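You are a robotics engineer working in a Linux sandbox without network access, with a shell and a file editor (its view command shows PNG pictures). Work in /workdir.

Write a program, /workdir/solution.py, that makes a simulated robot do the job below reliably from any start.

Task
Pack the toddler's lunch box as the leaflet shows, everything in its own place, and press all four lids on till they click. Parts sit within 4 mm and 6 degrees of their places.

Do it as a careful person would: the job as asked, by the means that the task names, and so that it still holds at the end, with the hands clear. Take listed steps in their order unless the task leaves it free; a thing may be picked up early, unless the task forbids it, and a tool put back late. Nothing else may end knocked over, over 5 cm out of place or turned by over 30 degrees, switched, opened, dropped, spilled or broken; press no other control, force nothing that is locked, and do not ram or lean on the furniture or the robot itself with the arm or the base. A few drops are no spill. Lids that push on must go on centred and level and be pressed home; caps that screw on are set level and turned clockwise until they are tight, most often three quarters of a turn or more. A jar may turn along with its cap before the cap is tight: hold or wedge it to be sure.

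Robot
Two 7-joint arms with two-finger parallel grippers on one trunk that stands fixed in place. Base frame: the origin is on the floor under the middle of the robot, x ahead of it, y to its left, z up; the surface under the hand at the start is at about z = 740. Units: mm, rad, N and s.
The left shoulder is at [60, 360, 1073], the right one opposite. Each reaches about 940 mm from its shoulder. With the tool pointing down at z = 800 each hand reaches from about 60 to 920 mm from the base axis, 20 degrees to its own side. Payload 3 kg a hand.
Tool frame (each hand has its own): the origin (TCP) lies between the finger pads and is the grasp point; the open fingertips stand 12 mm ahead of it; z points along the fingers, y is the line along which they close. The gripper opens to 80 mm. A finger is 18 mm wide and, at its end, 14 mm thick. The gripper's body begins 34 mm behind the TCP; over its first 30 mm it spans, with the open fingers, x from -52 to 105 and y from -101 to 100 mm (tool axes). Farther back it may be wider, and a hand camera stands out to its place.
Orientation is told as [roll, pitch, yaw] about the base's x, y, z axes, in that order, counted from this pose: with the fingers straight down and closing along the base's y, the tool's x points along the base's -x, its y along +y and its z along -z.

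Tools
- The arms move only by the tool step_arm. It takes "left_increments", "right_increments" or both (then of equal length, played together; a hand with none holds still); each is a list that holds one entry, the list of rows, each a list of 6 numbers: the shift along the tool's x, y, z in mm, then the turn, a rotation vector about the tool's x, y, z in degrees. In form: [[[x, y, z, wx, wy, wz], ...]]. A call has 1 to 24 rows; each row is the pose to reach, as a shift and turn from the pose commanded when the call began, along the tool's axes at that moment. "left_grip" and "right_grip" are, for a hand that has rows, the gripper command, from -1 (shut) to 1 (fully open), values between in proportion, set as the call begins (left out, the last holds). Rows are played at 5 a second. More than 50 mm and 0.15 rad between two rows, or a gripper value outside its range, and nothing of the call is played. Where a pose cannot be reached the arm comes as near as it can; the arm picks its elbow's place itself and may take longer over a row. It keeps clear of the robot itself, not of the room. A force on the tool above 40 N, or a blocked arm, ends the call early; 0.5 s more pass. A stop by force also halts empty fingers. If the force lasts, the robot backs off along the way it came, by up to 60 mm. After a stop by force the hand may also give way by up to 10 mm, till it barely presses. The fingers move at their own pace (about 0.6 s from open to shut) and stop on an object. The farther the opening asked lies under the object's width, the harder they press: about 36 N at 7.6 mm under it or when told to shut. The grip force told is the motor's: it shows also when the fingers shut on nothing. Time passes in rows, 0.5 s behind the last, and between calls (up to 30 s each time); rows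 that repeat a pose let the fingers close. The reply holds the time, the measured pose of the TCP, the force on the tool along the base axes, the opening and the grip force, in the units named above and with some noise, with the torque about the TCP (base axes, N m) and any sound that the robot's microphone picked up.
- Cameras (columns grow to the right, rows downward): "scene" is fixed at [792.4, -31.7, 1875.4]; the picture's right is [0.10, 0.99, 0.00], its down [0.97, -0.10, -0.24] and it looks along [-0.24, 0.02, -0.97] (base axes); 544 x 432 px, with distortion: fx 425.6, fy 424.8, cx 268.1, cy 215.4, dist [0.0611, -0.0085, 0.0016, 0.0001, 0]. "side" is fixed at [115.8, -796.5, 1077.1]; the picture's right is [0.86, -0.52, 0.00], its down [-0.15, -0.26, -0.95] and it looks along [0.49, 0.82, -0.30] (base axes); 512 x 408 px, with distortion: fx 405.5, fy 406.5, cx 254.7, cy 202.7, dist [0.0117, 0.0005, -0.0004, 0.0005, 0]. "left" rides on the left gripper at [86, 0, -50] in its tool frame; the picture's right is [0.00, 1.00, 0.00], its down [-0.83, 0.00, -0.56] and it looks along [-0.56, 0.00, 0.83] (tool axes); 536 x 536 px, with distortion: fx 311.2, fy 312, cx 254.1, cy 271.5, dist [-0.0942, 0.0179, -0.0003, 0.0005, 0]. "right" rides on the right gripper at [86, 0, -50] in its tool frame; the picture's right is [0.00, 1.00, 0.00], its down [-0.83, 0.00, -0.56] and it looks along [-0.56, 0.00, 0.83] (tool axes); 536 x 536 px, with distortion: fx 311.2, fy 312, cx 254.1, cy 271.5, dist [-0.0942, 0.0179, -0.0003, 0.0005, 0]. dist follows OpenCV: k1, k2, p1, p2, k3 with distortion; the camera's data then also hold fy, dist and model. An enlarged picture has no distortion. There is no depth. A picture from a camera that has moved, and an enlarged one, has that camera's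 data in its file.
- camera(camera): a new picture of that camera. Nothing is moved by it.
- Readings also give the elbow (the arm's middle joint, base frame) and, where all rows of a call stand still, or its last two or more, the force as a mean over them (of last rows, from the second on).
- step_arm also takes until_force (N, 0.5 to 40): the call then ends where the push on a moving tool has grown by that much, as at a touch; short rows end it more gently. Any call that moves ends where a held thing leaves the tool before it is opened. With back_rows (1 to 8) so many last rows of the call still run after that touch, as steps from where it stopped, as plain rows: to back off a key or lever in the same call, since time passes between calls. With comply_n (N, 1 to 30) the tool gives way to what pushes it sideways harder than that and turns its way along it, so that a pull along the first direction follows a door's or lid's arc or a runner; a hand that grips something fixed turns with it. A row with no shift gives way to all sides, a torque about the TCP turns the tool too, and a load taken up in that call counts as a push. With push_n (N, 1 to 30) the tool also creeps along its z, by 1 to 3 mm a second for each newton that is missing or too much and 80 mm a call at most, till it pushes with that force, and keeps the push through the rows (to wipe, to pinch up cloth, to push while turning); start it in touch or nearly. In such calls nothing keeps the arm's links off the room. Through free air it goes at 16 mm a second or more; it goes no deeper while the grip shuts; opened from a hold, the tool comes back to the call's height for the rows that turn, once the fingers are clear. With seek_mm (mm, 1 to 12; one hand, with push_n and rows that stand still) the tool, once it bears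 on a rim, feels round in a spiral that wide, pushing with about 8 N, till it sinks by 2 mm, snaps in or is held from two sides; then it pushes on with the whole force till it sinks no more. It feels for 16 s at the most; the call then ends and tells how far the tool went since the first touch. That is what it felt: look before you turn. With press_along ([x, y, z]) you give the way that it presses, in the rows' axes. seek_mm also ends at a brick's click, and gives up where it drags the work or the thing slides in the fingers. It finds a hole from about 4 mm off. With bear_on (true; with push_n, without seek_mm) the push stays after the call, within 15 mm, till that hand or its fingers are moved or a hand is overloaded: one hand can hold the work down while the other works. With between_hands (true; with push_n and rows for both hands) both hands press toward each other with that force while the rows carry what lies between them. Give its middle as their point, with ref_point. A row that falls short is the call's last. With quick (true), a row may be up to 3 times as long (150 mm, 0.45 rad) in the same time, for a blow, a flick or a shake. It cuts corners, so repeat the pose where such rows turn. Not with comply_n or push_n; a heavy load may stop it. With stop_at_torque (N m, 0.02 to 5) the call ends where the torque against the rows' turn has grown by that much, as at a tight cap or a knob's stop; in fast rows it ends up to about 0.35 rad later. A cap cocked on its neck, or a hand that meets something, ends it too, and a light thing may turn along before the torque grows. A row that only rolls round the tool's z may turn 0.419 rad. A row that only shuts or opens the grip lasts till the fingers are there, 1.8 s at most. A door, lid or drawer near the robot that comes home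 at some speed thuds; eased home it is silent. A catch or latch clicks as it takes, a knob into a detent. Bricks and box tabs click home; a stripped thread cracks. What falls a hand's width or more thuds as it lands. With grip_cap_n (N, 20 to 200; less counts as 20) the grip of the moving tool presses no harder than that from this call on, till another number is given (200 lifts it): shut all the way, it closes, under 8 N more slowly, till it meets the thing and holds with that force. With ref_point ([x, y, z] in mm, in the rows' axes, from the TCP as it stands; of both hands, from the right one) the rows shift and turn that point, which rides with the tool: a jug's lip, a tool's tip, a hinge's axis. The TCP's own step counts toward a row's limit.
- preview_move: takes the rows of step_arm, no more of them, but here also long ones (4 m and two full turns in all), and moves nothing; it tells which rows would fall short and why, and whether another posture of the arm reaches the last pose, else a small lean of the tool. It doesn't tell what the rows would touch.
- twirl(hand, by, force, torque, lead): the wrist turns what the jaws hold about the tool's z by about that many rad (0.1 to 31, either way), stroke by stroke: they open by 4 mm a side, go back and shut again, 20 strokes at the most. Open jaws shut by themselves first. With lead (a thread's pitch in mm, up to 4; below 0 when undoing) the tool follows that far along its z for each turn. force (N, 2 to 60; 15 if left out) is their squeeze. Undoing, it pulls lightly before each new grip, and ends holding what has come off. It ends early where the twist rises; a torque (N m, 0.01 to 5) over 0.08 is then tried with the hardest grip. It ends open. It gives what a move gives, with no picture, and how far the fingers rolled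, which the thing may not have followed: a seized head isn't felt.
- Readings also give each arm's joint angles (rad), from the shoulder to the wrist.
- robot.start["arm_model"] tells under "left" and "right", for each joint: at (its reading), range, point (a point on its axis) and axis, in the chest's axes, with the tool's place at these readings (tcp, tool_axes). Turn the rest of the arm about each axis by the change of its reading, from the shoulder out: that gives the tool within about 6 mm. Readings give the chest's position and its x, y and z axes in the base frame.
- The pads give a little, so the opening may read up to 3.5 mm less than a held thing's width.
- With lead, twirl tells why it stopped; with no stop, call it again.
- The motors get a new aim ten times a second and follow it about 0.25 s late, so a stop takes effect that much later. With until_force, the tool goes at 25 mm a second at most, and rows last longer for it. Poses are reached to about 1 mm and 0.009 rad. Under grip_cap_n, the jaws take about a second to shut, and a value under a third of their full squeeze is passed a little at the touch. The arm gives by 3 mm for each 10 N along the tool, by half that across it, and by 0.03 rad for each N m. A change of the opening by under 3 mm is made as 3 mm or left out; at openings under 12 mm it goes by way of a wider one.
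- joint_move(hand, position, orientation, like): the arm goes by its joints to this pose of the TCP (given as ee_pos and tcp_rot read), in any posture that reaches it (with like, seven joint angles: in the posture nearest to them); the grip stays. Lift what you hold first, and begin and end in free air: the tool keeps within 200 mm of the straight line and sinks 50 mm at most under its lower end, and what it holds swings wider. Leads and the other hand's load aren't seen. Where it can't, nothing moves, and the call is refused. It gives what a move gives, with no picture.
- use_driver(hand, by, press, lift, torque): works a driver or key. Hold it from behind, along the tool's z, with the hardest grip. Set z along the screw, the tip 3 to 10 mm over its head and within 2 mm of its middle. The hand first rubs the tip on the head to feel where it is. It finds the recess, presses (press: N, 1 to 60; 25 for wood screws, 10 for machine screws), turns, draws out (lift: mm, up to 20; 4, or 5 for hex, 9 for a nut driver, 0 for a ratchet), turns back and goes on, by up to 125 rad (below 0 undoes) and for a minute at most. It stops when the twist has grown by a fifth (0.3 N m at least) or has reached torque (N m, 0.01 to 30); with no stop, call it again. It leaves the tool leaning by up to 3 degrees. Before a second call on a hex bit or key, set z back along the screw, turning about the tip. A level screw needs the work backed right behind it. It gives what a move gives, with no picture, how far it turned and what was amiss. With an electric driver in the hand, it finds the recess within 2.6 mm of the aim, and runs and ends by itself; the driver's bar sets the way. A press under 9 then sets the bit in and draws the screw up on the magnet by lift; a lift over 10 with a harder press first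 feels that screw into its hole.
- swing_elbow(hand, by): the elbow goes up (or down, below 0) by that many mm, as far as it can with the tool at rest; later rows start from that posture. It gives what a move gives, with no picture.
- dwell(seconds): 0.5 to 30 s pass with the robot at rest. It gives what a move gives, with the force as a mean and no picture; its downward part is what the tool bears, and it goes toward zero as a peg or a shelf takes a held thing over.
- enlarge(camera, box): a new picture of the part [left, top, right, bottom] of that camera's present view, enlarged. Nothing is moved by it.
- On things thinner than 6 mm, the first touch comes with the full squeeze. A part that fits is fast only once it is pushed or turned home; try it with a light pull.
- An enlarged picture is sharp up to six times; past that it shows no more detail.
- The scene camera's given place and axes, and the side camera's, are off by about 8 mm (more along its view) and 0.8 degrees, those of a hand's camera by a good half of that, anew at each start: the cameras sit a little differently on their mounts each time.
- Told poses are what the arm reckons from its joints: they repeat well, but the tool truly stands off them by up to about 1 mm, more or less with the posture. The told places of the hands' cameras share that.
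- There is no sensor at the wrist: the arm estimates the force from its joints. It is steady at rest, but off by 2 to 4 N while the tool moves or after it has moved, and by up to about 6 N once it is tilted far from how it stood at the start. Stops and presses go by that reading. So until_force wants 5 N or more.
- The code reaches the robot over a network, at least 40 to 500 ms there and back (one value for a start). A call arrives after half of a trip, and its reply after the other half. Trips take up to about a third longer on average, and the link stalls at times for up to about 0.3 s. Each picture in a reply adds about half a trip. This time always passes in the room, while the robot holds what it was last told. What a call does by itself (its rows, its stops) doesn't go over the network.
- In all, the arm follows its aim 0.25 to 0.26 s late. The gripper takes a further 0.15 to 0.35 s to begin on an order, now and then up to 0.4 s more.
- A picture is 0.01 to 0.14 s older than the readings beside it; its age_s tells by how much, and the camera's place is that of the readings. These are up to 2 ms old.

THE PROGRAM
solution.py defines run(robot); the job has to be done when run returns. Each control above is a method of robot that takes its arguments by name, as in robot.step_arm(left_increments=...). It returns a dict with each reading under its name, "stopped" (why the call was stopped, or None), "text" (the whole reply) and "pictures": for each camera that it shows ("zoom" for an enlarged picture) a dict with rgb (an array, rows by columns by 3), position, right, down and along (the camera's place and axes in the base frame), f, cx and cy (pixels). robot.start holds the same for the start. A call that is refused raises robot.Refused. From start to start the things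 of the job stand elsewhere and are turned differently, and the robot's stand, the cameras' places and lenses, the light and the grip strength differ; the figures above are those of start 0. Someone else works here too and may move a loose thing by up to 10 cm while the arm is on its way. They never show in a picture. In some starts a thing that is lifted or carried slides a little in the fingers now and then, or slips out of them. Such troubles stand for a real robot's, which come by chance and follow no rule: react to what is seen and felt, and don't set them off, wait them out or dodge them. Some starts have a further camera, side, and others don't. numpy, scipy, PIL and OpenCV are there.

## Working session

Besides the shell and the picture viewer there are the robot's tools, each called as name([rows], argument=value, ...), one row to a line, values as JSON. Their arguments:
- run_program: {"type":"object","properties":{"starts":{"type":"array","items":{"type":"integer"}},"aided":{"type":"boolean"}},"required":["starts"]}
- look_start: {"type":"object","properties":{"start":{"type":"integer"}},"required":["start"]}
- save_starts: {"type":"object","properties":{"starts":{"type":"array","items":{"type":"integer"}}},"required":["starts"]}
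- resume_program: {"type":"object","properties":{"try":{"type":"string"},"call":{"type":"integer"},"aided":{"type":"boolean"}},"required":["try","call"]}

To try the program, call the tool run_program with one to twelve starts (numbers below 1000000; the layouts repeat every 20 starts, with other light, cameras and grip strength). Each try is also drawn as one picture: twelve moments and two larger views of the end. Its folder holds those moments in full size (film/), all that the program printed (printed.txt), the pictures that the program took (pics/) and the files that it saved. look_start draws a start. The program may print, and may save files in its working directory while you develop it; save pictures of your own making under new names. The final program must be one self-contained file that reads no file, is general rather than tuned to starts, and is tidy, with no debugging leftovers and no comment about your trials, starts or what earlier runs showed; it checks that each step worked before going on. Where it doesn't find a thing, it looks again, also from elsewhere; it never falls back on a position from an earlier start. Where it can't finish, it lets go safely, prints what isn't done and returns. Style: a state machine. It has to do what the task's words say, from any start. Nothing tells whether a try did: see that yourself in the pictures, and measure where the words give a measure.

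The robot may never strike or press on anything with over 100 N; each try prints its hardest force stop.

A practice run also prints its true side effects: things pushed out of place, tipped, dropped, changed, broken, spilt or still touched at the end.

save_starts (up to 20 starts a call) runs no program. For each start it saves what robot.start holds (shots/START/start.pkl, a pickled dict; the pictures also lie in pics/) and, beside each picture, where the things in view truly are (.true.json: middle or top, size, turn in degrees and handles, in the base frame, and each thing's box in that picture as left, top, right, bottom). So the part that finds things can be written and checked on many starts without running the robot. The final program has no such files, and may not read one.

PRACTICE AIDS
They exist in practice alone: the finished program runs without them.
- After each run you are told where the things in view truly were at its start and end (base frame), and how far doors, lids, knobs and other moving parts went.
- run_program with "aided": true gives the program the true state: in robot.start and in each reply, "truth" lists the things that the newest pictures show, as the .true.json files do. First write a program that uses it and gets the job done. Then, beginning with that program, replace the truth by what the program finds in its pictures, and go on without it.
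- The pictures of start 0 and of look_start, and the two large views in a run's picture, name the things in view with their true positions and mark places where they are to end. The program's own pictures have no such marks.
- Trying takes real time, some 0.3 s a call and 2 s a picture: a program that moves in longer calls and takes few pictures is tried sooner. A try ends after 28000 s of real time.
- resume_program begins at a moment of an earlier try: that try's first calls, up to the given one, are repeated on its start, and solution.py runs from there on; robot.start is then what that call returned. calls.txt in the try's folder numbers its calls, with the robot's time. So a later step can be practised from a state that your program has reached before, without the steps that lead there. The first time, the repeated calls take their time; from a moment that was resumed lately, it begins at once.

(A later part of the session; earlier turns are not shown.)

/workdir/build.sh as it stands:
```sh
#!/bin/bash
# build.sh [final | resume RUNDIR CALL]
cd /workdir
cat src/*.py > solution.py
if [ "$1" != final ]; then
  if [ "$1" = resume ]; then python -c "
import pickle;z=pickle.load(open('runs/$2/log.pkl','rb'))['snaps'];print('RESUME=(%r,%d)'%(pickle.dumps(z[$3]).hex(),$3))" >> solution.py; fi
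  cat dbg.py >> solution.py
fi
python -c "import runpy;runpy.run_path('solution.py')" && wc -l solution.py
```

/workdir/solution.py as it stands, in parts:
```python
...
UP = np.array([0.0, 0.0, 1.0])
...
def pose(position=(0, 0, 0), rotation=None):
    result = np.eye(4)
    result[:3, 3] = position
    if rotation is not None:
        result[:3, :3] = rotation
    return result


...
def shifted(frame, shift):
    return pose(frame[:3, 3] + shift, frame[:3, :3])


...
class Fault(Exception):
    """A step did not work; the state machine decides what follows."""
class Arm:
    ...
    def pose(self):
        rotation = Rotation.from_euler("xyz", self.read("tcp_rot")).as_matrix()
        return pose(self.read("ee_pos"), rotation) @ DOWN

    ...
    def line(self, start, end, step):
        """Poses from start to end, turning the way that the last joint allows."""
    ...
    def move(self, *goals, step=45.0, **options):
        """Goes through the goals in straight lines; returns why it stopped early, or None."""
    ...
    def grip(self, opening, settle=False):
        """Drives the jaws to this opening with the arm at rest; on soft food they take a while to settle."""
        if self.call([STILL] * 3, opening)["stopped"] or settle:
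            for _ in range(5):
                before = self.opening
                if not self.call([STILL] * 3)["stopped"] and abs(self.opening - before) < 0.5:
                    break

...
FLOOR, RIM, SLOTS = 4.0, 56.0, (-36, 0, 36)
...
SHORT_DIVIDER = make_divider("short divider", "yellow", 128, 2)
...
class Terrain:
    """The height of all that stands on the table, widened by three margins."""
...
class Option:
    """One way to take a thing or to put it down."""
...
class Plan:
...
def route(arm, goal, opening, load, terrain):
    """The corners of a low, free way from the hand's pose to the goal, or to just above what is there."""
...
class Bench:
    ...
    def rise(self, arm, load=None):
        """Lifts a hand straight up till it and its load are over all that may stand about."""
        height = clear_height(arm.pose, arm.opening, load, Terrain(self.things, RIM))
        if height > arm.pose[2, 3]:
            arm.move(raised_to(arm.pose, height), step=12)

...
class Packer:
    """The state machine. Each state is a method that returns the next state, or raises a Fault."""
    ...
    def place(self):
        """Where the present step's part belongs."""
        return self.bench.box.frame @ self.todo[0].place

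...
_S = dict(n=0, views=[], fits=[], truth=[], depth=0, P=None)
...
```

```bash
cd /workdir; cat src/g_packer.py
```

```text
# ----------------------------------------------------------------------------- the job

@dataclass
class Step:
    kind: Kind
    place: np.ndarray       # in the box's frame


NEAR, FAR, CELLS = -51.5, 15.5, (-54.5, 14.5, 83.5)
STEPS = [
    Step(LONG_DIVIDER, level(-18, 14.5, FLOOR, QUARTER)),
    Step(SHORT_DIVIDER, level(-18, -20, FLOOR)), Step(SHORT_DIVIDER, level(-18, 49, FLOOR)),
    *(Step(pot, level(FAR, cell, FLOOR)) for pot, cell in zip(POTS, CELLS)),
    *(Step(POT_LID, level(FAR, cell, 36.5)) for cell in CELLS),
    Step(MUFFIN, level(NEAR, CELLS[1], FLOOR)),
    Step(RICE_CAKE, level(NEAR, CELLS[0], FLOOR)), Step(SANDWICH, level(NEAR, CELLS[2], FLOOR)),
    Step(RICE_CAKE, level(NEAR, CELLS[0], FLOOR + 16)), Step(SANDWICH, level(NEAR, CELLS[2], FLOOR + 22)),
    Step(FORK, level(66.5, -58.75, FLOOR, -QUARTER)), Step(SPOON, level(66.5, 58.75, FLOOR, -QUARTER)),
    Step(ICE_PACK, level(-18, -103, FLOOR)),
    Step(COVER, level(0, 0, 47, QUARTER)),
]


class Packer:
    """The state machine. Each state is a method that returns the next state, or raises a Fault."""

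    MOST_FAULTS, MOST_STATES, MOST_DRAGS = 10, 150, 4      # in one step

    def __init__(self, robot):
        self.robot, self.bench = robot, Bench(robot)
        self.todo, self.flaws = list(STEPS), []
        self.plan = None
        self.taken = self.in_hand = None    # the held part's frame in the tool frame, at first and at present
        self.last_seen = None               # the middle of a part that has to be looked for
        self.ill_seated = False             # whether that part has to be lifted and set anew
        self.box_drawn = False
        self.faults = self.states = self.drags = 0

    def run(self):
        state = self.find_box
        while state:
            self.states += 1
            if self.faults > self.MOST_FAULTS or self.states > self.MOST_STATES:
                state = self.finish
            try:
                state = state()
            except Exception as fault:      # a Fault, a refused call, or a fit that broke down
                print(f"{self.kind.name}: {fault}")
                self.faults += 1
                state = self.recover

    @property
    def kind(self):
        return self.todo[0].kind

    @property
    def candidates(self):
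        """The loose parts that would do for the present step."""
        return [thing for thing in self.bench.loose if thing.kind is self.kind]

    @property
    def arm(self):
        return self.plan.arm

    @property
    def load(self):
        return apply(self.in_hand, skin(self.kind))

    @property
    def place(self):
        """Where the present step's part belongs."""
        return self.bench.box.frame @ self.todo[0].place

    @property
    def pot(self):
        """The pot that is nearest to the present step's place."""
        return min((thing for thing in self.bench.packed if thing.kind in POTS), key=lambda pot: gap(pot.frame, self.place))

    @property
    def goal(self):
        """Where the part is set down: in its place, but a pot's lid where the pot really stands."""
        if self.kind is POT_LID:
            return level(*self.pot.frame[:2, 3], self.place[2, 3])
        return self.place

    # ---- getting to know the table

    def find_box(self):
        bench, views = self.bench, []
        for x, y, arm in product((520, 380, 680), (120, 380), bench.arms):
            views += bench.tour(arm, [tool((x, y * arm.side, 1080), 0)])
            found = search(BOX, views)
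            if found and found[0].trust > 0.3:
                bench.box = found[0]
                return self.survey
        raise Fault("the box is not to be seen")

    def survey(self):
        """Calibrates each hand's camera on the box, and finds all the things."""
        bench, views = self.bench, []
        for arm in bench.arms:
            over_box = [tool((*bench.box.middle[:2], z), yaw * arm.side * DEG) @ pose((25, 0, 0))
                        for yaw, z in ((60, 1000), (-20, 960), (-105, 1000))]
            own = bench.tour(arm, bench.stations(arm) + over_box)
            bench.calibrate(arm, own, own[-3:])
            views += own
        bench.loose = discover(bench.missing(), views, bench.things)
        bench.ground = cv2.convexHull(np.vstack([thing.footprint for thing in bench.things]))
        if any(bench.missing().values()):
            bench.sweep(40)
        return self.find

    def find(self):
        if not self.todo:
            return self.finish
        self.plan = None
        if not self.candidates:
            self.bench.sweep((0, -50, 50)[self.faults % 3])
        return self.choose

    def choose(self):
        bench = self.bench
        plans = [Planner(bench.arms, bench.things, thing, self.goal).best() if not thing.overturned
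                 else passing(bench.arms, bench.things, thing, self.goal) if self.kind in DIVIDERS
                 else righting(bench.arms, bench.things, thing) for thing in self.candidates]
        self.plan = min(filter(None, plans), key=lambda plan: plan.cost, default=None)
        return self.approach if self.plan and self.plan.pick.cost < 25 else self.make_room

    def make_room(self):
        """Draws the box aside, once in the job at most, if it is what makes a part hard to take."""
        bench = self.bench
        for thing in () if self.box_drawn else self.candidates:
            way = giving_way(bench.arms, bench.things, thing)
            if way:
                self.plan, self.box_drawn = None, bench.drag(way, 0)
                if self.box_drawn:
                    bench.move_box(way.goal)
                bench.keep_track(bench.look_down(way.arm, bench.box))
                return self.choose
        return self.approach if self.plan else self.draw_clear

    def draw_clear(self):
        """Drags a part from where it is too far or too hemmed in to be taken, a little more firmly each time."""
        bench = self.bench
        self.drags += 1
        for thing in self.candidates:
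            way = self.drags <= self.MOST_DRAGS and clearing(bench.arms, bench.things, thing, bench.ground)
            if way and bench.relocate(thing, [bench.look_down(way.arm, thing)]):
                way = clearing(bench.arms, bench.things, thing, bench.ground)
                if way and bench.drag(way, self.drags):
                    thing.frame = way.goal
                    bench.relocate(thing, [bench.look_down(way.arm, thing)])
                    return self.choose
            bench.loose.remove(thing)
        self.drags = 0
        raise Fault("there is none that a hand can take")

    # ---- taking a part

    def approach(self):
        bench, plan, arm = self.bench, self.plan, self.arm
        height = max(80, 0.7 * self.kind.size[0])
        try:
            bench.travel(arm, arm.within_reach(shifted(plan.pick.tool, UP * height)), plan.pick.opening)
        except Fault:
            arm.handicap += 30
            raise
        views = [bench.look(arm)]
        if not bench.relocate(plan.thing, views):
            if plan.thing.overturned:
                return self.take_again("it no longer lies as it did")
            views += bench.tour(arm, [shifted(plan.pick.tool, UP * 200)])
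            if not bench.relocate(plan.thing, views):
                return self.take_again("it is no longer where it was")
        bench.review(plan.thing, views[0])
        return self.close_in if plan.adapt_pick(Terrain(bench.things)) else self.choose

    def close_in(self):
        """A last look, with the fingertips just above the part."""
        bench, plan, arm, thing = self.bench, self.plan, self.arm, self.plan.thing
        terrain = Terrain(bench.things)
        height = max(clear_height(plan.pick.tool, opening, None, terrain) for opening in (0, plan.pick.opening))
        hover = raised_to(plan.pick.tool, height)
        if arm.move(arm.within_reach(raised_to(hover, max(arm.pose[2, 3], height))), hover, step=25,
                    opening=plan.pick.opening):
            arm.handicap += 30
            raise Fault("the hand does not get to it")
        prior = close_to(thing.frame, thing.kind.middle, (0.7, 0.7, 0.3, 0.003, 0.003, 0.02))
        found = fit(thing.kind, thing.frame, [bench.look(arm)], prior, (4, 2.5, 1.5), bench.screens(thing))
        if found.score < 0.3:
            raise Fault("it is not under the hand")
        thing.frame = found.frame
        return self.grasp if plan.adapt_pick(Terrain(bench.things)) else self.choose

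    def grasp(self):
        plan, arm, hold = self.plan, self.arm, self.plan.hold
        arm.move(raised_to(plan.pick.tool, arm.pose[2, 3]), opening=plan.pick.opening)
        arm.move(plan.pick.tool, step=5, until_force=7)
        if np.linalg.norm(arm.pose[:3, 3] - plan.pick.tool[:3, 3]) > 3:
            raise Fault("the fingers met something on their way down")
        if hold.thin:
            arm.move(shifted(plan.pick.tool, -UP * 4.5), step=1, until_force=5)
        offset = apply(inverse(arm.pose), plan.pick.tool[:3, 3] - UP * plan.pick.fall) * (1, 0, 1)
        if hold.soft:
            arm.grip(hold.width + 1)
        arm.grip(hold.squeeze, settle=hold.soft)
        if not (hold.soft or arm.holds()) or arm.opening > hold.width + 5:
            raise Fault("the jaws did not get hold of it")
        self.taken = self.in_hand = pose(offset) @ inverse(plan.grasp)
        self.drags = 0
        self.bench.loose.remove(plan.thing)
        return self.carry

    # ---- bringing it to its place

    def holding(self):
        """Whether the part is in the jaws: as they feel, or, for soft food that hardly presses back, as it looks."""
        bench, arm, soft = self.bench, self.arm, self.plan.hold.soft
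        return arm.holds(soft) or soft and bench.load_in_hand(
            arm, self.kind, arm.pose @ self.taken, bench.look(arm)).score > (0.7 if self.kind is RICE_CAKE else 0.55)

    def carry(self):
        bench, arm = self.bench, self.arm
        bench.rise(arm, self.load)
        if not self.holding():
            raise Fault("it did not come up with the hand")
        if self.kind is POT_LID and self.faults and self.plan.spot is None:     # its pot may have been shifted
            bench.go(arm, shifted(self.plan.place.tool, UP * 120), load=self.load)
            bench.measure(self.pot, [bench.look(arm)])
        bench.go(arm, shifted(self.plan.place.tool, UP * 12), load=self.load)
        if not self.holding():
            raise Fault("it slipped out of the fingers")
        return self.aim

    def aim(self):
        """Measures the part in the hand and the box beneath it."""
        bench, plan, arm = self.bench, self.plan, self.arm
        view = bench.look(arm)
        held = bench.load_in_hand(arm, self.kind, arm.pose @ self.taken, view)
        if held.score < 0.25 and plan.spot is None:
            raise Fault("it is not to be seen in the hand")
        self.in_hand = inverse(arm.pose) @ held.frame if held.score > 0.25 else self.taken
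        if plan.onward:
            return self.hand_over
        if (self.kind in (RICE_CAKE, SANDWICH) and plan.spot is None and self.faults < 2
                and angle_between(self.in_hand, self.taken) > 8 * DEG):     # askew, it would shift the piece beneath
            self.faults += 1
            plan.set_aside(inverse(self.in_hand), bench.things, bench.arms)
            return self.carry
        if plan.spot is not None:
            goals = [(shifted(plan.place.tool, -UP * plan.place.fall) @ inverse(plan.grasp), 0.0)]
        else:
            if self.kind is not COVER and not bench.follow_box(view, [held]):
                bench.go(arm, arm.within_reach(raised_to(arm.pose, 1000)), load=self.load)
                bench.seek_box(bench.look(arm))
            goals = equals(self.kind, self.goal)
        place = best_place(arm, self.kind, goals, inverse(self.in_hand), Terrain(bench.things), plan.place.tool)
        if place.cost == np.inf and plan.spot is None:
            raise Fault("its place is out of reach")
        if place.cost == np.inf:
            return self.lower
        plan.grasp, plan.place = inverse(self.in_hand), place
        if gap(place.tool, arm.pose) > 12 or angle_between(place.tool, arm.pose) > 12 * DEG or arm.pose[2, 3] > 990:
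            return self.carry
        return self.lower

    def hand_over(self):
        """The other hand takes the part by its faces, and the first one draws back."""
        bench, giver, onward = self.bench, self.arm, self.plan.onward
        taker, grip = onward.arm, giver.pose @ self.in_hand @ onward.grasp
        back, aside = pose((0, 0, -45)), pose((70, 0, -45))
        bench.go(taker, grip @ aside, 30)
        if not taker.move(grip @ back, grip, step=8, until_force=8):
            taker.grip(0)
        taken = taker.holds()
        leaving = giver if taken else taker
        if taken:
            self.plan, self.taken, self.in_hand = onward, inverse(onward.grasp), inverse(onward.grasp)
        leaving.grip(56)
        leaving.move(leaving.pose @ back, leaving.pose @ aside, step=12)
        bench.park(leaving)
        if not taken:
            raise Fault("the other hand did not get hold of it")
        return self.carry

    def lower(self):
        arm, place, hold = self.arm, self.plan.place, self.plan.hold
        arm.clicked = False
        for _ in range(2):
            arm.move(raised_to(place.tool, arm.pose[2, 3]))
        beyond = -1.0 * (place.fall < 1) if hold.soft else 3.0 * (place.fall < 0.5)
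        if self.holding() and not arm.move(shifted(place.tool, UP * 5), step=5, until_force=8):
            arm.move(shifted(place.tool, -UP * beyond), step=2, until_force=8)
        if not self.holding():
            raise Fault("it slipped out of the fingers")
        slack = 3.5 if self.kind not in DIVIDERS else 22 if self.plan.spot is None else 8
        if arm.pose[2, 3] > place.tool[2, 3] + slack and (self.plan.spot is None or self.faults < 4):
            raise Fault("it does not go down into its place")
        return self.press_cover if self.kind is COVER and self.plan.spot is None else self.release

    def release(self):
        bench, plan, arm, thing = self.bench, self.plan, self.arm, self.plan.thing
        left = Thing(self.kind, shifted(arm.pose, -UP * plan.place.fall) @ self.in_hand)
        righted = self.kind in CUTLERY and thing.overturned and not left.overturned
        arm.grip(plan.place.opening + 14 * left.overturned)
        self.in_hand, thing.perched = None, plan.spot is None
        thing.frame = self.goal if plan.spot is None else left.straightened
        (bench.packed if plan.spot is None else bench.loose).append(thing)
        arm.move(shifted(arm.pose, UP * 45), step=12)
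        if righted and self.faults < 4:
            bench.side_up(arm, thing)
            self.faults += thing.overturned
        return self.placed() if plan.spot is None else self.find

    def placed(self):
        """The state that follows once the part has come to its place."""
        return self.press_lid if self.kind is POT_LID else self.press_divider if self.kind in DIVIDERS else self.check

    # ---- pressing home and checking

    def touch_top(self, aside=0.0):
        """Sets the shut fingertips on the middle of the part; returns how much too high its top stands."""
        arm = self.arm
        top = tool(apply(self.goal, (0, aside, self.kind.size[2] + FINGERTIP)), yaw_of(arm.pose @ DOWN))
        self.bench.go(arm, shifted(top, UP * 12), 0)
        arm.move(shifted(top, UP * 12), step=8, until_force=8)
        arm.move(shifted(top, -UP * 6), step=2, until_force=6)
        return arm.pose[2, 3] - top[2, 3]

    def press_divider(self):
        excess = self.touch_top(aside=6)
        self.bench.rise(self.arm)
        return self.check if excess < 2.5 else self.take_again("it stands too high")

    def press_lid(self):
        arm = self.arm
        if self.touch_top() < 6:
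            arm.call([STILL] * 10, push_n=28)
            if not arm.clicked:
                arm.call([STILL] * 14, push_n=30)
        self.bench.rise(arm)
        return self.check if arm.clicked else self.take_again("it did not click")

    def press_cover(self):
        arm = self.arm
        for _ in range(2):
            arm.call([STILL] * 14, push_n=30)
            if arm.clicked:
                arm.move(shifted(arm.pose, UP * 9), step=3)
                return self.release
        raise Fault("it did not click")

    def take_again(self, reason):
        """The state that follows when the part does not sit as it should."""
        print(f"{self.kind.name}: {reason}")
        self.faults += 1
        (self.bench.packed if self.plan.thing in self.bench.packed else self.bench.loose).remove(self.plan.thing)
        self.last_seen, self.ill_seated = self.plan.thing.middle, self.kind in (POT_LID, *DIVIDERS)
        return self.seek_dropped

    def check(self):
        """Measures from above whether the part sits in its place."""
        bench, arm, thing = self.bench, self.arm, self.plan.thing
        view = bench.look_down(arm, thing)
        if self.kind is not COVER:
            bench.keep_track(view)
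        if bench.measure(thing, [view]) < 0.75 and bench.measure(
                thing, [view, bench.look_down(arm, thing, QUARTER)]) < CREDIBLE:
            return self.take_again("it is not to be seen in its place")
        place = nearest_equal(self.kind, self.place, thing.frame)
        shift, angle = gap(place, thing.frame), angle_between(place, thing.frame)
        aside = abs(apply(inverse(place), thing.frame[:3, 3])[1])
        if self.kind in DIVIDERS and (aside > 3.5 or shift > 6 or angle > 4 * DEG):
            return self.take_again("it is not in its slots")
        if self.kind not in (COVER, *DIVIDERS) and (shift > 2.2 + 0.2 * self.drags or angle > 4.2 * DEG):
            if self.drags < self.MOST_DRAGS:
                return self.nudge
            if shift > 4 or angle > 6 * DEG:
                self.flaws.append(f"{self.kind.name} ({shift:.0f} mm, {angle / DEG:.0f} degrees off)")
        return self.next_step

    def nudge(self):
        """Drags the part to its place, a little more firmly each time."""
        bench, thing = self.bench, self.plan.thing
        place = nearest_equal(self.kind, self.place, thing.frame)
        terrain = Terrain([other for other in bench.things if other is not thing])
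        self.drags += 1
        for arm in sorted(bench.arms, key=lambda arm: arm is not self.arm):
            way = best_drag(arm, thing, place, terrain)
            if way:
                if bench.drag(way, self.drags - 1):
                    break
                return self.take_again("it has not gone down into its place")
        return self.check

    def next_step(self):
        self.todo.pop(0)
        self.faults = self.states = self.drags = 0
        for arm in self.bench.arms:
            arm.handicap = 0.0
        return self.find

    # ---- when something went wrong, and at the end

    def recover(self):
        bench = self.bench
        if not bench.loose and not bench.packed and not self.plan:
            return self.survey if bench.box and self.faults % 2 else self.find_box
        if not self.plan:
            return self.find
        arm = self.arm
        if self.in_hand is None:
            arm.grip(max(self.plan.pick.opening, arm.opening))
            bench.rise(arm)
            return self.placed() if self.plan.thing in bench.packed else self.find
        if not self.holding():
            self.last_seen, self.ill_seated = apply(arm.pose @ self.in_hand, self.kind.middle), False
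            self.in_hand = None
            bench.rise(arm)
            return self.seek_dropped
        if self.faults % 3 == 0 or self.kind in (COVER, *DIVIDERS) and gap(arm.pose, self.place) < 70:
            self.plan.set_aside(inverse(self.in_hand), bench.things, bench.arms)
        return self.carry

    def seek_dropped(self):
        """Looks for a part that has left the fingers, first where it did so, then where it was taken."""
        bench, plan, arm = self.bench, self.plan, self.arm
        found = Thing(self.kind, self.goal, perched=True)
        if not (self.kind in CUTLERY and gap(pose(self.last_seen), self.goal) < 25
                and bench.measure(found, [bench.look_down(arm, found)]) > CREDIBLE):
            found = bench.seek_dropped(arm, self.kind, self.last_seen)
        if not found and gap(pose(self.last_seen), plan.thing.frame) > 80:
            found = bench.seek_dropped(arm, self.kind, plan.thing.middle)
        if not found:
            return self.find
        if self.kind in CUTLERY and not covers(bench.box.footprint, found.middle):
            bench.side_up(arm, found)
        place = nearest_equal(self.kind, self.goal, found.frame)
        if (self.ill_seated or self.kind is COVER or np.linalg.norm(place[:3, 3] - found.frame[:3, 3]) > 12
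                or angle_between(place, found.frame) > 25 * DEG):
            bench.loose.append(found)
            return self.find
        plan.thing, found.frame = found, level(*found.frame[:2, 3], place[2, 3], yaw_of(found.frame))
        bench.packed.append(found)
        return self.placed()

    def finish(self):
        """Puts down what is still held, clears the hands, and says how the job stands."""
        bench = self.bench
        if self.in_hand is not None:
            with suppress(Fault, self.robot.Refused):
                self.plan.set_aside(inverse(self.in_hand), bench.things, bench.arms)
                self.carry()
            with suppress(self.robot.Refused):
                arm = self.arm
                arm.move(raised_to(arm.pose, TABLE + FINGERTIP), step=5, until_force=6)
                arm.grip(self.plan.hold.release)
                bench.rise(arm)
        for arm in bench.arms:
            with suppress(Fault, self.robot.Refused):
                bench.park(arm)
        left = self.flaws + [step.kind.name for step in self.todo]
        print("Not done: " + ", ".join(left) if left else "The lunch box is packed and shut.")


def run(robot):
    Packer(robot).run()
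```

```bash
cd /workdir; cat runs/045_start205/printed.txt | head; sed -n 55,100p runs/045_start205/calls.txt | cut -c1-110; grep FIND runs/047_start205/dbg.txt | head -5; grep FIND runs/047_start207/dbg.txt | head -5; cat hook.txt; cat rep.py
```

```text
short divider: the left hand was stopped on its way: stopped in row 6 (left hand): the held thing left the tool; the commanded pose is now the measured one
short divider: there is none that a hand can take
short divider: there is none that a hand can take
short divider: there is none that a hand can take
short divider: there is none that a hand can take
short divider: there is none that a hand can take
short divider: there is none that a hand can take
short divider: there is none that a hand can take
short divider: there is none that a hand can take
short divider: there is none that a hand can take
55 130.0 s camera
56 134.8 s step_arm
57 134.9 s camera
58 136.6 s step_arm
59 136.7 s camera
60 137.9 s step_arm
61 139.9 s step_arm
62 141.5 s step_arm
63 143.7 s step_arm
64 148.1 s step_arm
65 148.2 s camera
66 149.3 s step_arm
67 150.3 s step_arm
68 154.3 s step_arm
69 156.3 s step_arm
70 157.9 s step_arm
71 159.5 s step_arm
72 161.8 s step_arm
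73 163.2 s step_arm
74 165.3 s step_arm
75 166.8 s step_arm
76 170.0 s step_arm
77 170.1 s camera
78 175.3 s step_arm
79 175.4 s camera
80 177.2 s step_arm
81 177.3 s camera
82 178.4 s step_arm
83 180.4 s step_arm
84 182.0 s step_arm
85 184.3 s step_arm
86 185.9 s step_arm
87 187.1 s dwell
88 188.2 s dwell
89 189.3 s dwell
90 190.4 s dwell
91 195.1 s step_arm
92 195.2 s camera
93 199.3 s step_arm
94 199.4 s camera
95 203.5 s step_arm
96 203.6 s camera
97 211.0 s step_arm
98 211.8 s step_arm
99 211.9 s camera
100 215.0 s step_arm
FIND long divider #32 t64 cpu26 j3 0.2 0.6
FIND short divider #55 t132 cpu27 j3 0.5 0.2
FIND short divider #77 t172 cpu29 j3 0.1 0.2
FIND  #99 t213 cpu29 j3 0.1 0.2
FIND long divider #32 t68 cpu27 j3 0.1 0.5
FIND short divider #55 t140 cpu28 j3 0.3 0.2
FIND short divider #79 t188 cpu29 j3 0.3 0.2
FIND  #101 t232 cpu30 j3 0.1 0.2
HOOK='''
t=[t for t in b.loose if t.kind is MUFFIN][0]; b.loose.remove(t); b.packed.append(t); t.frame=P.goal; t.perched=True
P.plan=Plan(0,b.arms[0],t,None,Option(0,None,60),None); P.find_box=P.check; P.todo=P.todo[:1]; _S['n']=289
'''
"""short report of a batch: rep.py RUN [starts]"""
import sys,glob,re,numpy as np
for d in sorted(glob.glob('/workdir/runs/%s_start*'%sys.argv[1]),key=lambda d:int(d.split('start')[1])):
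    if sys.argv[2:] and d.split('start')[1] not in sys.argv[2:]: continue
    L=open(d+'/dbg.txt').read().split('\n'); print('==',d.split('/')[-1],[l for l in L if l.startswith('END')]); kind=''; n=0; out=[]
    for l in L:
        if l.startswith('FIND'): kind=l[5:].split(' #')[0]; continue
        if 'mounts' in l:
            if '{}' not in l: out.append('  '+l[l.index('missing'):])
        elif 'CHECK' in l:
            off=np.array(re.search(r'off\[(.*?)\]',l)[1].split(),float); m=re.search(r'TRUE-err\[(.*?)\] y(\S+) t\d+/(\d+)',l)
            if np.linalg.norm(off)>2.8 or m and (np.linalg.norm(np.array(m[1].split(),float))>2.8 or abs(float(m[2]))>3.5 or int(m[3])>3): out.append('  %s:%s'%(kind,l[9:]))
        elif 'SEEK' in l or 'NUDGE' in l or 'DRAWN' in l: out.append(l[:200])
        elif 'VIA' in l: out.append('  %s: via%s'%(kind,l.split('VIA')[1]))
        elif l and not l.startswith((' ','END','RECOVER','The lunch')) or '!!' in l or 'File' in l: out.append('  '+(kind+': ' if l.startswith('no ') else '')+l[:130])
        elif l.startswith('     #') and re.search('thud|limit|reach|left the tool.*xx',l): out.append('  %s:%s'%(kind,l[4:170]))
    seen=[]
    for o in out:
        if o not in seen[-2:] and len(seen)<16: print(o[:170]); seen.append(o)
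```

```bash
cd /workdir; ./build.sh resume 047_start205 77; cat >> solution.py <<'EOF'
HOOK='''
t=[t for t in b.loose if t.kind is SHORT_DIVIDER][0]; b.loose.remove(t)
P.plan=Plan(0,b.arms[0],t,None,Option(0,None,60),None); P.last_seen=b.arms[0].pose[:3,3]; P.find_box=P.seek_dropped; P.todo=P.todo[:1]; _S['n']=90
'''
EOF
```

```text
2217 solution.py
```

resume_program(try="045_start205", call=90, aided=true)

```text
start 205: the program ran to its end; ended at 271 s after 35 calls; force stops 0; side effects: none; picture: runs/049_start205/film.png
truly, at the start (base frame, mm): lunch box middle [645.0, 0.0, 768.0], turned -90.0 degrees; long divider middle [802.0, 223.0, 764.0], turned -87.0 degrees; short divider middle [730.0, 220.0, 764.0], turned -87.0 degrees; short divider middle [766.0, 222.0, 764.0], turned -87.0 degrees; purple snack pot middle [639.0, -207.0, 759.0], turned -45.0 degrees; green snack pot middle [571.0, -376.0, 759.0], turned -4.0 degrees; orange snack pot middle [560.0, -285.0, 759.0], turned -171.0 degrees; sandwich square middle [866.0, 373.0, 751.0], turned -168.0 degrees; rice cake middle [629.0, 423.0, 753.0], turned -22.0 degrees; sandwich square middle [469.0, 189.0, 751.0], turned -28.0 degrees; rice cake middle [475.0, 313.0, 748.0], turned -77.0 degrees; mini muffin middle [598.0, 520.0, 760.0], turned -150.0 degrees; ice pack middle [816.0, -33.0, 763.0], turned -142.0 degrees; chunky spoon middle [484.0, 64.0, 748.0], turned -111.0 degrees; chunky fork middle [491.0, -49.0, 748.0], turned -142.0 degrees; snack pot lid middle [553.0, -179.0, 745.0], turned 166.0 degrees
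truly, at the end (base frame, mm): lunch box middle [646.0, 0.0, 768.0], turned -90.0 degrees; long divider middle [629.0, 15.0, 762.0], turned -90.0 degrees; short divider middle [629.0, -20.0, 762.0], turned 0.0 degrees; short divider middle [629.0, 50.0, 762.0], turned 0.0 degrees; purple snack pot middle [639.0, -207.0, 759.0], turned -45.0 degrees; green snack pot middle [571.0, -376.0, 759.0], turned -4.0 degrees; orange snack pot middle [560.0, -285.0, 759.0], turned -171.0 degrees; sandwich square middle [866.0, 373.0, 751.0], turned -168.0 degrees; rice cake middle [629.0, 423.0, 753.0], turned -22.0 degrees; sandwich square middle [469.0, 189.0, 751.0], turned -28.0 degrees; rice cake middle [475.0, 313.0, 748.0], turned -77.0 degrees; mini muffin middle [598.0, 520.0, 760.0], turned -150.0 degrees; ice pack middle [816.0, -33.0, 763.0], turned -142.0 degrees; chunky spoon middle [484.0, 64.0, 748.0], turned -111.0 degrees; chunky fork middle [491.0, -49.0, 748.0], turned -142.0 degrees; snack pot lid middle [553.0, -179.0, 745.0], turned 166.0 degrees
```

```bash
cd /workdir; cat runs/049_start205/dbg.txt | cut -c1-220
```

```text
    follow_box lunch box v94 s0.78 n230 d[ 0.4 -0.   0.1] a0.2 err[-2.  -1.4 -0.6] y-0.3 t0/0
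  SEEK [(array([ 757.1, -398.4,  746.7]), 's0.00', False, '')] find
FIND box lid #103 t222 cpu3 j3 0.4 0.2
  plan right c1 at[ 757.1 -398.4  746.7] pick t0 c1 o33 l0.0 g(0,p0) place z823 fall0 
    relocate box lid v106 s1.00 n170 d[-0.1  1.  -0.3] a0.0 
    close_in box lid v108 s1.00 n94 d[-0.2  0.   0.6] a0.0 
    grasp #111 w13.8/35.7
    load_in_hand box lid v114 s1.00 n58 d[-0.9  0.   0.1] a0.1 
     #118 r [645.    0.2 824.4] F[-1.   0.1  2.3] w13.8/36.3 row 5 (right hand): the force on the tool changed by as much as  
    lower #118 d[0.1 0.2 1.9] w13.8/36.3
     #119 r [646.7   1.4 823.5] F[-7.7 -4.5 27.7] w13.8/35.6  ['heard: snap']
    measure box lid v124 s1.00 n145 d[ 2.1  1.5 -0.3] a0.1 
    CHECK off[2.1 1.5 0. ]
FIND  #124 t266 cpu4 j3 0.2 0.4
The lunch box is packed and shut.
END #125 t271 cpu4
```

View /workdir/runs/049_start205/film.png

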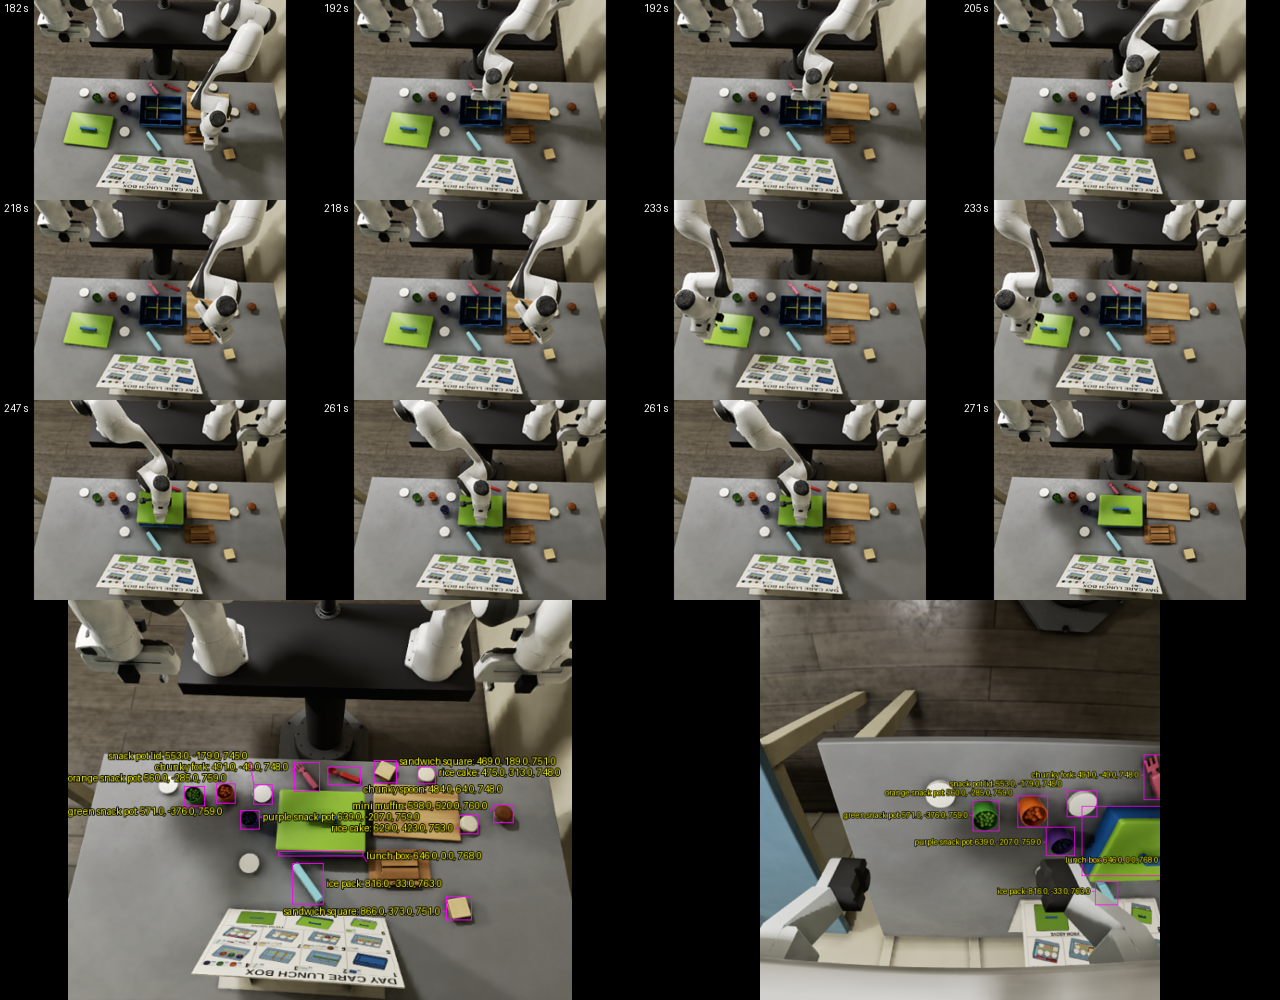

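```bash
cd /workdir; cat > hk_div.txt <<'EOF'
ONLY=3
PRE='''
import random
rnd=random.Random(int(P.robot.start['left_ee_pos'][0]*10))
target=rnd.choice([3,2,1,2,1]); frac=rnd.uniform(0,0.7)
_carry=Packer.carry; done=[]
def carry(s):
    if len(s.todo)==target and not done:
        done.append(1); a=s.arm
        b.rise(a,s.load)
        corners=route(a, shifted(s.plan.place.tool,UP*12), a.opening, s.load, Terrain(b.things,RIM))
        fr=a.line(a.pose,corners[0],20)+a.line(corners[0],corners[-2],20); k=int(frac*len(fr))
        a.move(fr[k]); a.move(fr[min(k+3,len(fr)-1)],opening=14,step=20); a.grip(0)
        raise Fault('emulated drop %d %.2f at %s'%(target,frac,a.pose[:3,3]))
    return _carry(s)
Packer.carry=carry
'''
EOF
./build.sh; cat hk_div.txt >> solution.py
```

```text
2216 solution.py
```

run_program(starts=[162,163,164,165,166,167], aided=true)

```text
start 162: the program ran to its end; ended at 658 s after 269 calls; force stops 0; side effects: none; picture: runs/050_start162/film.png
truly, at the start (base frame, mm): lunch box middle [709.0, -116.0, 768.0], turned -83.0 degrees; long divider middle [796.0, 190.0, 764.0], turned -90.0 degrees; short divider middle [724.0, 190.0, 764.0], turned -90.0 degrees; short divider middle [760.0, 190.0, 764.0], turned -90.0 degrees; purple snack pot middle [581.0, -411.0, 759.0], turned 105.0 degrees; green snack pot middle [559.0, -571.0, 759.0], turned -133.0 degrees; orange snack pot middle [592.0, -299.0, 759.0], turned -82.0 degrees; sandwich square middle [632.0, 90.0, 759.0], turned 160.0 degrees; rice cake middle [437.0, 232.0, 748.0], turned -138.0 degrees; sandwich square middle [657.0, 365.0, 757.0], turned -98.0 degrees; rice cake middle [873.0, 170.0, 748.0], turned -147.0 degrees; mini muffin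 middle [530.0, 170.0, 770.0], turned -127.0 degrees; ice pack middle [782.0, 63.0, 763.0], turned 179.0 degrees; chunky spoon middle [527.0, -114.0, 748.0], turned 139.0 degrees; chunky fork middle [507.0, -206.0, 748.0], turned 16.0 degrees; snack pot lid middle [496.0, -288.0, 745.0], turned 75.0 degrees
truly, at the end (base frame, mm): lunch box middle [711.0, -116.0, 768.0], turned -84.0 degrees; long divider middle [692.0, -104.0, 762.0], turned -84.0 degrees; short divider middle [696.0, -138.0, 762.0], turned 6.0 degrees; short divider middle [738.0, 30.0, 742.0], turned 0.0 degrees; purple snack pot middle [581.0, -411.0, 759.0], turned 105.0 degrees; green snack pot middle [559.0, -571.0, 759.0], turned -133.0 degrees; orange snack pot middle [592.0, -299.0, 759.0], turned -82.0 degrees; sandwich square middle [632.0, 90.0, 759.0], turned 160.0 degrees; rice cake middle [437.0, 232.0, 748.0], turned -138.0 degrees; sandwich square middle [657.0, 365.0, 757.0], turned -98.0 degrees; rice cake middle [873.0, 170.0, 748.0], turned -147.0 degrees; mini muffin middle [530.0, 170.0, 770.0], turned -127.0 degrees; ice pack middle [782.0, 64.0, 763.0], turned 179.0 degrees; chunky spoon middle [527.0, -114.0, 748.0], turned 139.0 degrees; chunky fork middle [507.0, -206.0, 748.0], turned 16.0 degrees; snack pot lid middle [496.0, -288.0, 745.0], turned 75.0 degrees

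start 163: the program ran to its end; ended at 265 s after 121 calls; force stops 0; side effects: none; picture: runs/050_start163/film.png
truly, at the start (base frame, mm): lunch box middle [645.0, -50.0, 768.0], turned -90.0 degrees; long divider middle [845.0, 220.0, 764.0], turned -89.0 degrees; short divider middle [773.0, 218.0, 764.0], turned -89.0 degrees; short divider middle [809.0, 219.0, 764.0], turned -89.0 degrees; purple snack pot middle [508.0, -258.0, 759.0], turned -78.0 degrees; green snack pot middle [560.0, -378.0, 759.0], turned -61.0 degrees; orange snack pot middle [597.0, -272.0, 759.0], turned -96.0 degrees; sandwich square middle [605.0, 449.0, 751.0], turned 128.0 degrees; rice cake middle [490.0, 172.0, 754.0], turned 69.0 degrees; sandwich square middle [488.0, 99.0, 756.0], turned -172.0 degrees; rice cake middle [593.0, 257.0, 758.0], turned 103.0 degrees; mini muffin middle [472.0, 272.0, 762.0], turned 46.0 degrees; ice pack middle [825.0, 58.0, 763.0], turned -2.0 degrees; chunky spoon middle [482.0, -19.0, 748.0], turned -40.0 degrees; chunky fork middle [513.0, -134.0, 748.0], turned -85.0 degrees; snack pot lid middle [818.0, -101.0, 745.0], turned -143.0 degrees
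truly, at the end (base frame, mm): lunch box middle [646.0, -50.0, 768.0], turned -90.0 degrees; long divider middle [628.0, -36.0, 762.0], turned -90.0 degrees; short divider middle [628.0, -71.0, 762.0], turned 0.0 degrees; short divider middle [629.0, -1.0, 762.0], turned 0.0 degrees; purple snack pot middle [508.0, -258.0, 759.0], turned -78.0 degrees; green snack pot middle [560.0, -378.0, 759.0], turned -61.0 degrees; orange snack pot middle [597.0, -272.0, 759.0], turned -96.0 degrees; sandwich square middle [605.0, 449.0, 751.0], turned 128.0 degrees; rice cake middle [490.0, 172.0, 754.0], turned 69.0 degrees; sandwich square middle [488.0, 99.0, 756.0], turned -172.0 degrees; rice cake middle [593.0, 257.0, 758.0], turned 103.0 degrees; mini muffin middle [472.0, 272.0, 762.0], turned 46.0 degrees; ice pack middle [825.0, 58.0, 763.0], turned -2.0 degrees; chunky spoon middle [482.0, -19.0, 748.0], turned -40.0 degrees; chunky fork middle [513.0, -134.0, 748.0], turned -85.0 degrees; snack pot lid middle [818.0, -101.0, 745.0], turned -143.0 degrees

start 164: the program ran to its end; ended at 539 s after 245 calls; force stops 0; side effects: none; picture: runs/050_start164/film.png
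truly, at the start (base frame, mm): lunch box middle [644.0, 8.0, 768.0], turned -94.0 degrees; long divider middle [791.0, 270.0, 764.0], turned -93.0 degrees; short divider middle [719.0, 274.0, 764.0], turned -93.0 degrees; short divider middle [755.0, 272.0, 764.0], turned -93.0 degrees; purple snack pot middle [604.0, -299.0, 759.0], turned 125.0 degrees; green snack pot middle [614.0, -403.0, 759.0], turned -75.0 degrees; orange snack pot middle [573.0, -189.0, 759.0], turned 66.0 degrees; sandwich square middle [497.0, 367.0, 760.0], turned -69.0 degrees; rice cake middle [596.0, 237.0, 758.0], turned -46.0 degrees; sandwich square middle [481.0, 250.0, 756.0], turned -66.0 degrees; rice cake middle [688.0, 456.0, 748.0], turned -180.0 degrees; mini muffin middle [895.0, 303.0, 760.0], turned 145.0 degrees; ice pack middle [830.0, 33.0, 763.0], turned -66.0 degrees; chunky spoon middle [466.0, 90.0, 748.0], turned -95.0 degrees; chunky fork middle [504.0, -35.0, 748.0], turned -82.0 degrees; snack pot lid middle [480.0, -172.0, 745.0], turned 180.0 degrees
truly, at the end (base frame, mm): lunch box middle [645.0, 8.0, 768.0], turned -94.0 degrees; long divider middle [629.0, 24.0, 762.0], turned -94.0 degrees; short divider middle [627.0, -11.0, 762.0], turned -4.0 degrees; short divider middle [545.0, 1.0, 758.0], turned -95.0 degrees; purple snack pot middle [604.0, -299.0, 759.0], turned 125.0 degrees; green snack pot middle [614.0, -403.0, 759.0], turned -75.0 degrees; orange snack pot middle [573.0, -189.0, 759.0], turned 66.0 degrees; sandwich square middle [497.0, 367.0, 760.0], turned -69.0 degrees; rice cake middle [596.0, 237.0, 758.0], turned -46.0 degrees; sandwich square middle [481.0, 250.0, 756.0], turned -66.0 degrees; rice cake middle [688.0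, 456.0, 748.0], turned -180.0 degrees; mini muffin middle [895.0, 303.0, 760.0], turned 145.0 degrees; ice pack middle [830.0, 33.0, 763.0], turned -66.0 degrees; chunky spoon middle [466.0, 90.0, 748.0], turned -95.0 degrees; chunky fork middle [504.0, -35.0, 748.0], turned -82.0 degrees; snack pot lid middle [480.0, -172.0, 745.0], turned 180.0 degrees

start 165: the program ran to its end; ended at 249 s after 121 calls; force stops 0; side effects: none; picture: runs/050_start165/film.png
truly, at the start (base frame, mm): lunch box middle [645.0, 0.0, 768.0], turned -90.0 degrees; long divider middle [802.0, 223.0, 764.0], turned -87.0 degrees; short divider middle [730.0, 220.0, 764.0], turned -87.0 degrees; short divider middle [766.0, 222.0, 764.0], turned -87.0 degrees; purple snack pot middle [639.0, -207.0, 759.0], turned -45.0 degrees; green snack pot middle [571.0, -376.0, 759.0], turned -4.0 degrees; orange snack pot middle [560.0, -285.0, 759.0], turned -171.0 degrees; sandwich square middle [866.0, 373.0, 751.0], turned -168.0 degrees; rice cake middle [629.0, 423.0, 753.0], turned -22.0 degrees; sandwich square middle [469.0, 189.0, 751.0], turned -28.0 degrees; rice cake middle [475.0, 313.0, 748.0], turned -77.0 degrees; mini muffin middle [598.0, 520.0, 760.0], turned -150.0 degrees; ice pack middle [816.0, -33.0, 763.0], turned -142.0 degrees; chunky spoon middle [484.0, 64.0, 748.0], turned -111.0 degrees; chunky fork middle [491.0, -49.0, 748.0], turned -142.0 degrees; snack pot lid middle [553.0, -179.0, 745.0], turned 166.0 degrees
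truly, at the end (base frame, mm): lunch box middle [645.0, 0.0, 768.0], turned -90.0 degrees; long divider middle [627.0, 14.0, 762.0], turned -90.0 degrees; short divider middle [628.0, -20.0, 762.0], turned 1.0 degrees; short divider middle [627.0, 49.0, 762.0], turned 0.0 degrees; purple snack pot middle [639.0, -207.0, 759.0], turned -45.0 degrees; green snack pot middle [571.0, -376.0, 759.0], turned -4.0 degrees; orange snack pot middle [560.0, -285.0, 759.0], turned -171.0 degrees; sandwich square middle [866.0, 373.0, 751.0], turned -168.0 degrees; rice cake middle [629.0, 423.0, 753.0], turned -22.0 degrees; sandwich square middle [469.0, 189.0, 751.0], turned -28.0 degrees; rice cake middle [475.0, 313.0, 748.0], turned -77.0 degrees; mini muffin middle [598.0, 520.0, 760.0], turned -150.0 degrees; ice pack middle [816.0, -33.0, 763.0], turned -142.0 degrees; chunky spoon middle [484.0, 64.0, 748.0], turned -111.0 degrees; chunky fork middle [491.0, -49.0, 748.0], turned -142.0 degrees; snack pot lid middle [553.0, -179.0, 745.0], turned 166.0 degrees

start 166: the program ran to its end; ended at 295 s after 121 calls; force stops 0; side effects: none; picture: runs/050_start166/film.png
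truly, at the start (base frame, mm): lunch box middle [684.0, 46.0, 768.0], turned -90.0 degrees; long divider middle [839.0, 342.0, 764.0], turned -88.0 degrees; short divider middle [767.0, 340.0, 764.0], turned -88.0 degrees; short divider middle [803.0, 341.0, 764.0], turned -88.0 degrees; purple snack pot middle [641.0, -229.0, 759.0], turned -92.0 degrees; green snack pot middle [645.0, -339.0, 759.0], turned 130.0 degrees; orange snack pot middle [717.0, -123.0, 759.0], turned -83.0 degrees; sandwich square middle [641.0, 541.0, 751.0], turned 122.0 degrees; rice cake middle [564.0, 285.0, 758.0], turned 170.0 degrees; sandwich square middle [789.0, 211.0, 751.0], turned 97.0 degrees; rice cake middle [853.0, 78.0, 748.0], turned 104.0 degrees; mini muffin middle [670.0, 187.0, 763.0], turned 171.0 degrees; ice pack middle [847.0, -35.0, 763.0], turned -140.0 degrees; chunky spoon middle [529.0, 155.0, 748.0], turned -38.0 degrees; chunky fork middle [552.0, -28.0, 748.0], turned -106.0 degrees; snack pot lid middle [642.0, -127.0, 745.0], turned -86.0 degrees
truly, at the end (base frame, mm): lunch box middle [688.0, 45.0, 768.0], turned -91.0 degrees; long divider middle [670.0, 60.0, 762.0], turned -91.0 degrees; short divider middle [670.0, 25.0, 762.0], turned -1.0 degrees; short divider middle [671.0, 95.0, 762.0], turned 0.0 degrees; purple snack pot middle [641.0, -229.0, 759.0], turned -92.0 degrees; green snack pot middle [645.0, -339.0, 759.0], turned 130.0 degrees; orange snack pot middle [717.0, -123.0, 759.0], turned -83.0 degrees; sandwich square middle [641.0, 541.0, 751.0], turned 122.0 degrees; rice cake middle [564.0, 285.0, 758.0], turned 170.0 degrees; sandwich square middle [789.0, 211.0, 751.0], turned 97.0 degrees; rice cake middle [853.0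, 78.0, 748.0], turned 104.0 degrees; mini muffin middle [670.0, 187.0, 763.0], turned 171.0 degrees; ice pack middle [847.0, -35.0, 763.0], turned -140.0 degrees; chunky spoon middle [529.0, 155.0, 748.0], turned -38.0 degrees; chunky fork middle [552.0, -28.0, 748.0], turned -106.0 degrees; snack pot lid middle [642.0, -127.0, 745.0], turned -86.0 degrees

start 167: the program ran to its end; ended at 560 s after 267 calls; force stops 0; side effects: none; picture: runs/050_start167/film.png
truly, at the start (base frame, mm): lunch box middle [702.0, 32.0, 768.0], turned -87.0 degrees; long divider middle [844.0, 327.0, 764.0], turned -88.0 degrees; short divider middle [772.0, 325.0, 764.0], turned -88.0 degrees; short divider middle [808.0, 326.0, 764.0], turned -88.0 degrees; purple snack pot middle [549.0, -348.0, 759.0], turned -64.0 degrees; green snack pot middle [641.0, -328.0, 759.0], turned -177.0 degrees; orange snack pot middle [650.0, -140.0, 759.0], turned 4.0 degrees; sandwich square middle [518.0, 327.0, 751.0], turned -157.0 degrees; rice cake middle [611.0, 262.0, 758.0], turned -9.0 degrees; sandwich square middle [564.0, 513.0, 751.0], turned -101.0 degrees; rice cake middle [792.0, 491.0, 748.0], turned -72.0 degrees; mini muffin middle [933.0, 300.0, 760.0], turned -94.0 degrees; ice pack middle [853.0, 29.0, 763.0], turned -114.0 degrees; chunky spoon middle [545.0, 108.0, 748.0], turned 119.0 degrees; chunky fork middle [519.0, -43.0, 748.0], turned 108.0 degrees; snack pot lid middle [537.0, -147.0, 745.0], turned 97.0 degrees
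truly, at the end (base frame, mm): lunch box middle [704.0, 32.0, 768.0], turned -88.0 degrees; long divider middle [686.0, 46.0, 762.0], turned -88.0 degrees; short divider middle [687.0, 11.0, 762.0], turned 2.0 degrees; short divider middle [768.0, 194.0, 742.0], turned 9.0 degrees; purple snack pot middle [549.0, -348.0, 759.0], turned -64.0 degrees; green snack pot middle [641.0, -328.0, 759.0], turned -177.0 degrees; orange snack pot middle [650.0, -140.0, 759.0], turned 4.0 degrees; sandwich square middle [518.0, 327.0, 751.0], turned -157.0 degrees; rice cake middle [611.0, 262.0, 758.0], turned -9.0 degrees; sandwich square middle [564.0, 513.0, 751.0], turned -101.0 degrees; rice cake middle [792.0, 491.0, 748.0], turned -72.0 degrees; mini muffin middle [933.0, 300.0, 760.0], turned -94.0 degrees; ice pack middle [853.0, 29.0, 763.0], turned -114.0 degrees; chunky spoon middle [545.0, 108.0, 748.0], turned 119.0 degrees; chunky fork middle [519.0, -43.0, 748.0], turned 108.0 degrees; snack pot lid middle [537.0, -147.0, 745.0], turned 97.0 degrees
```

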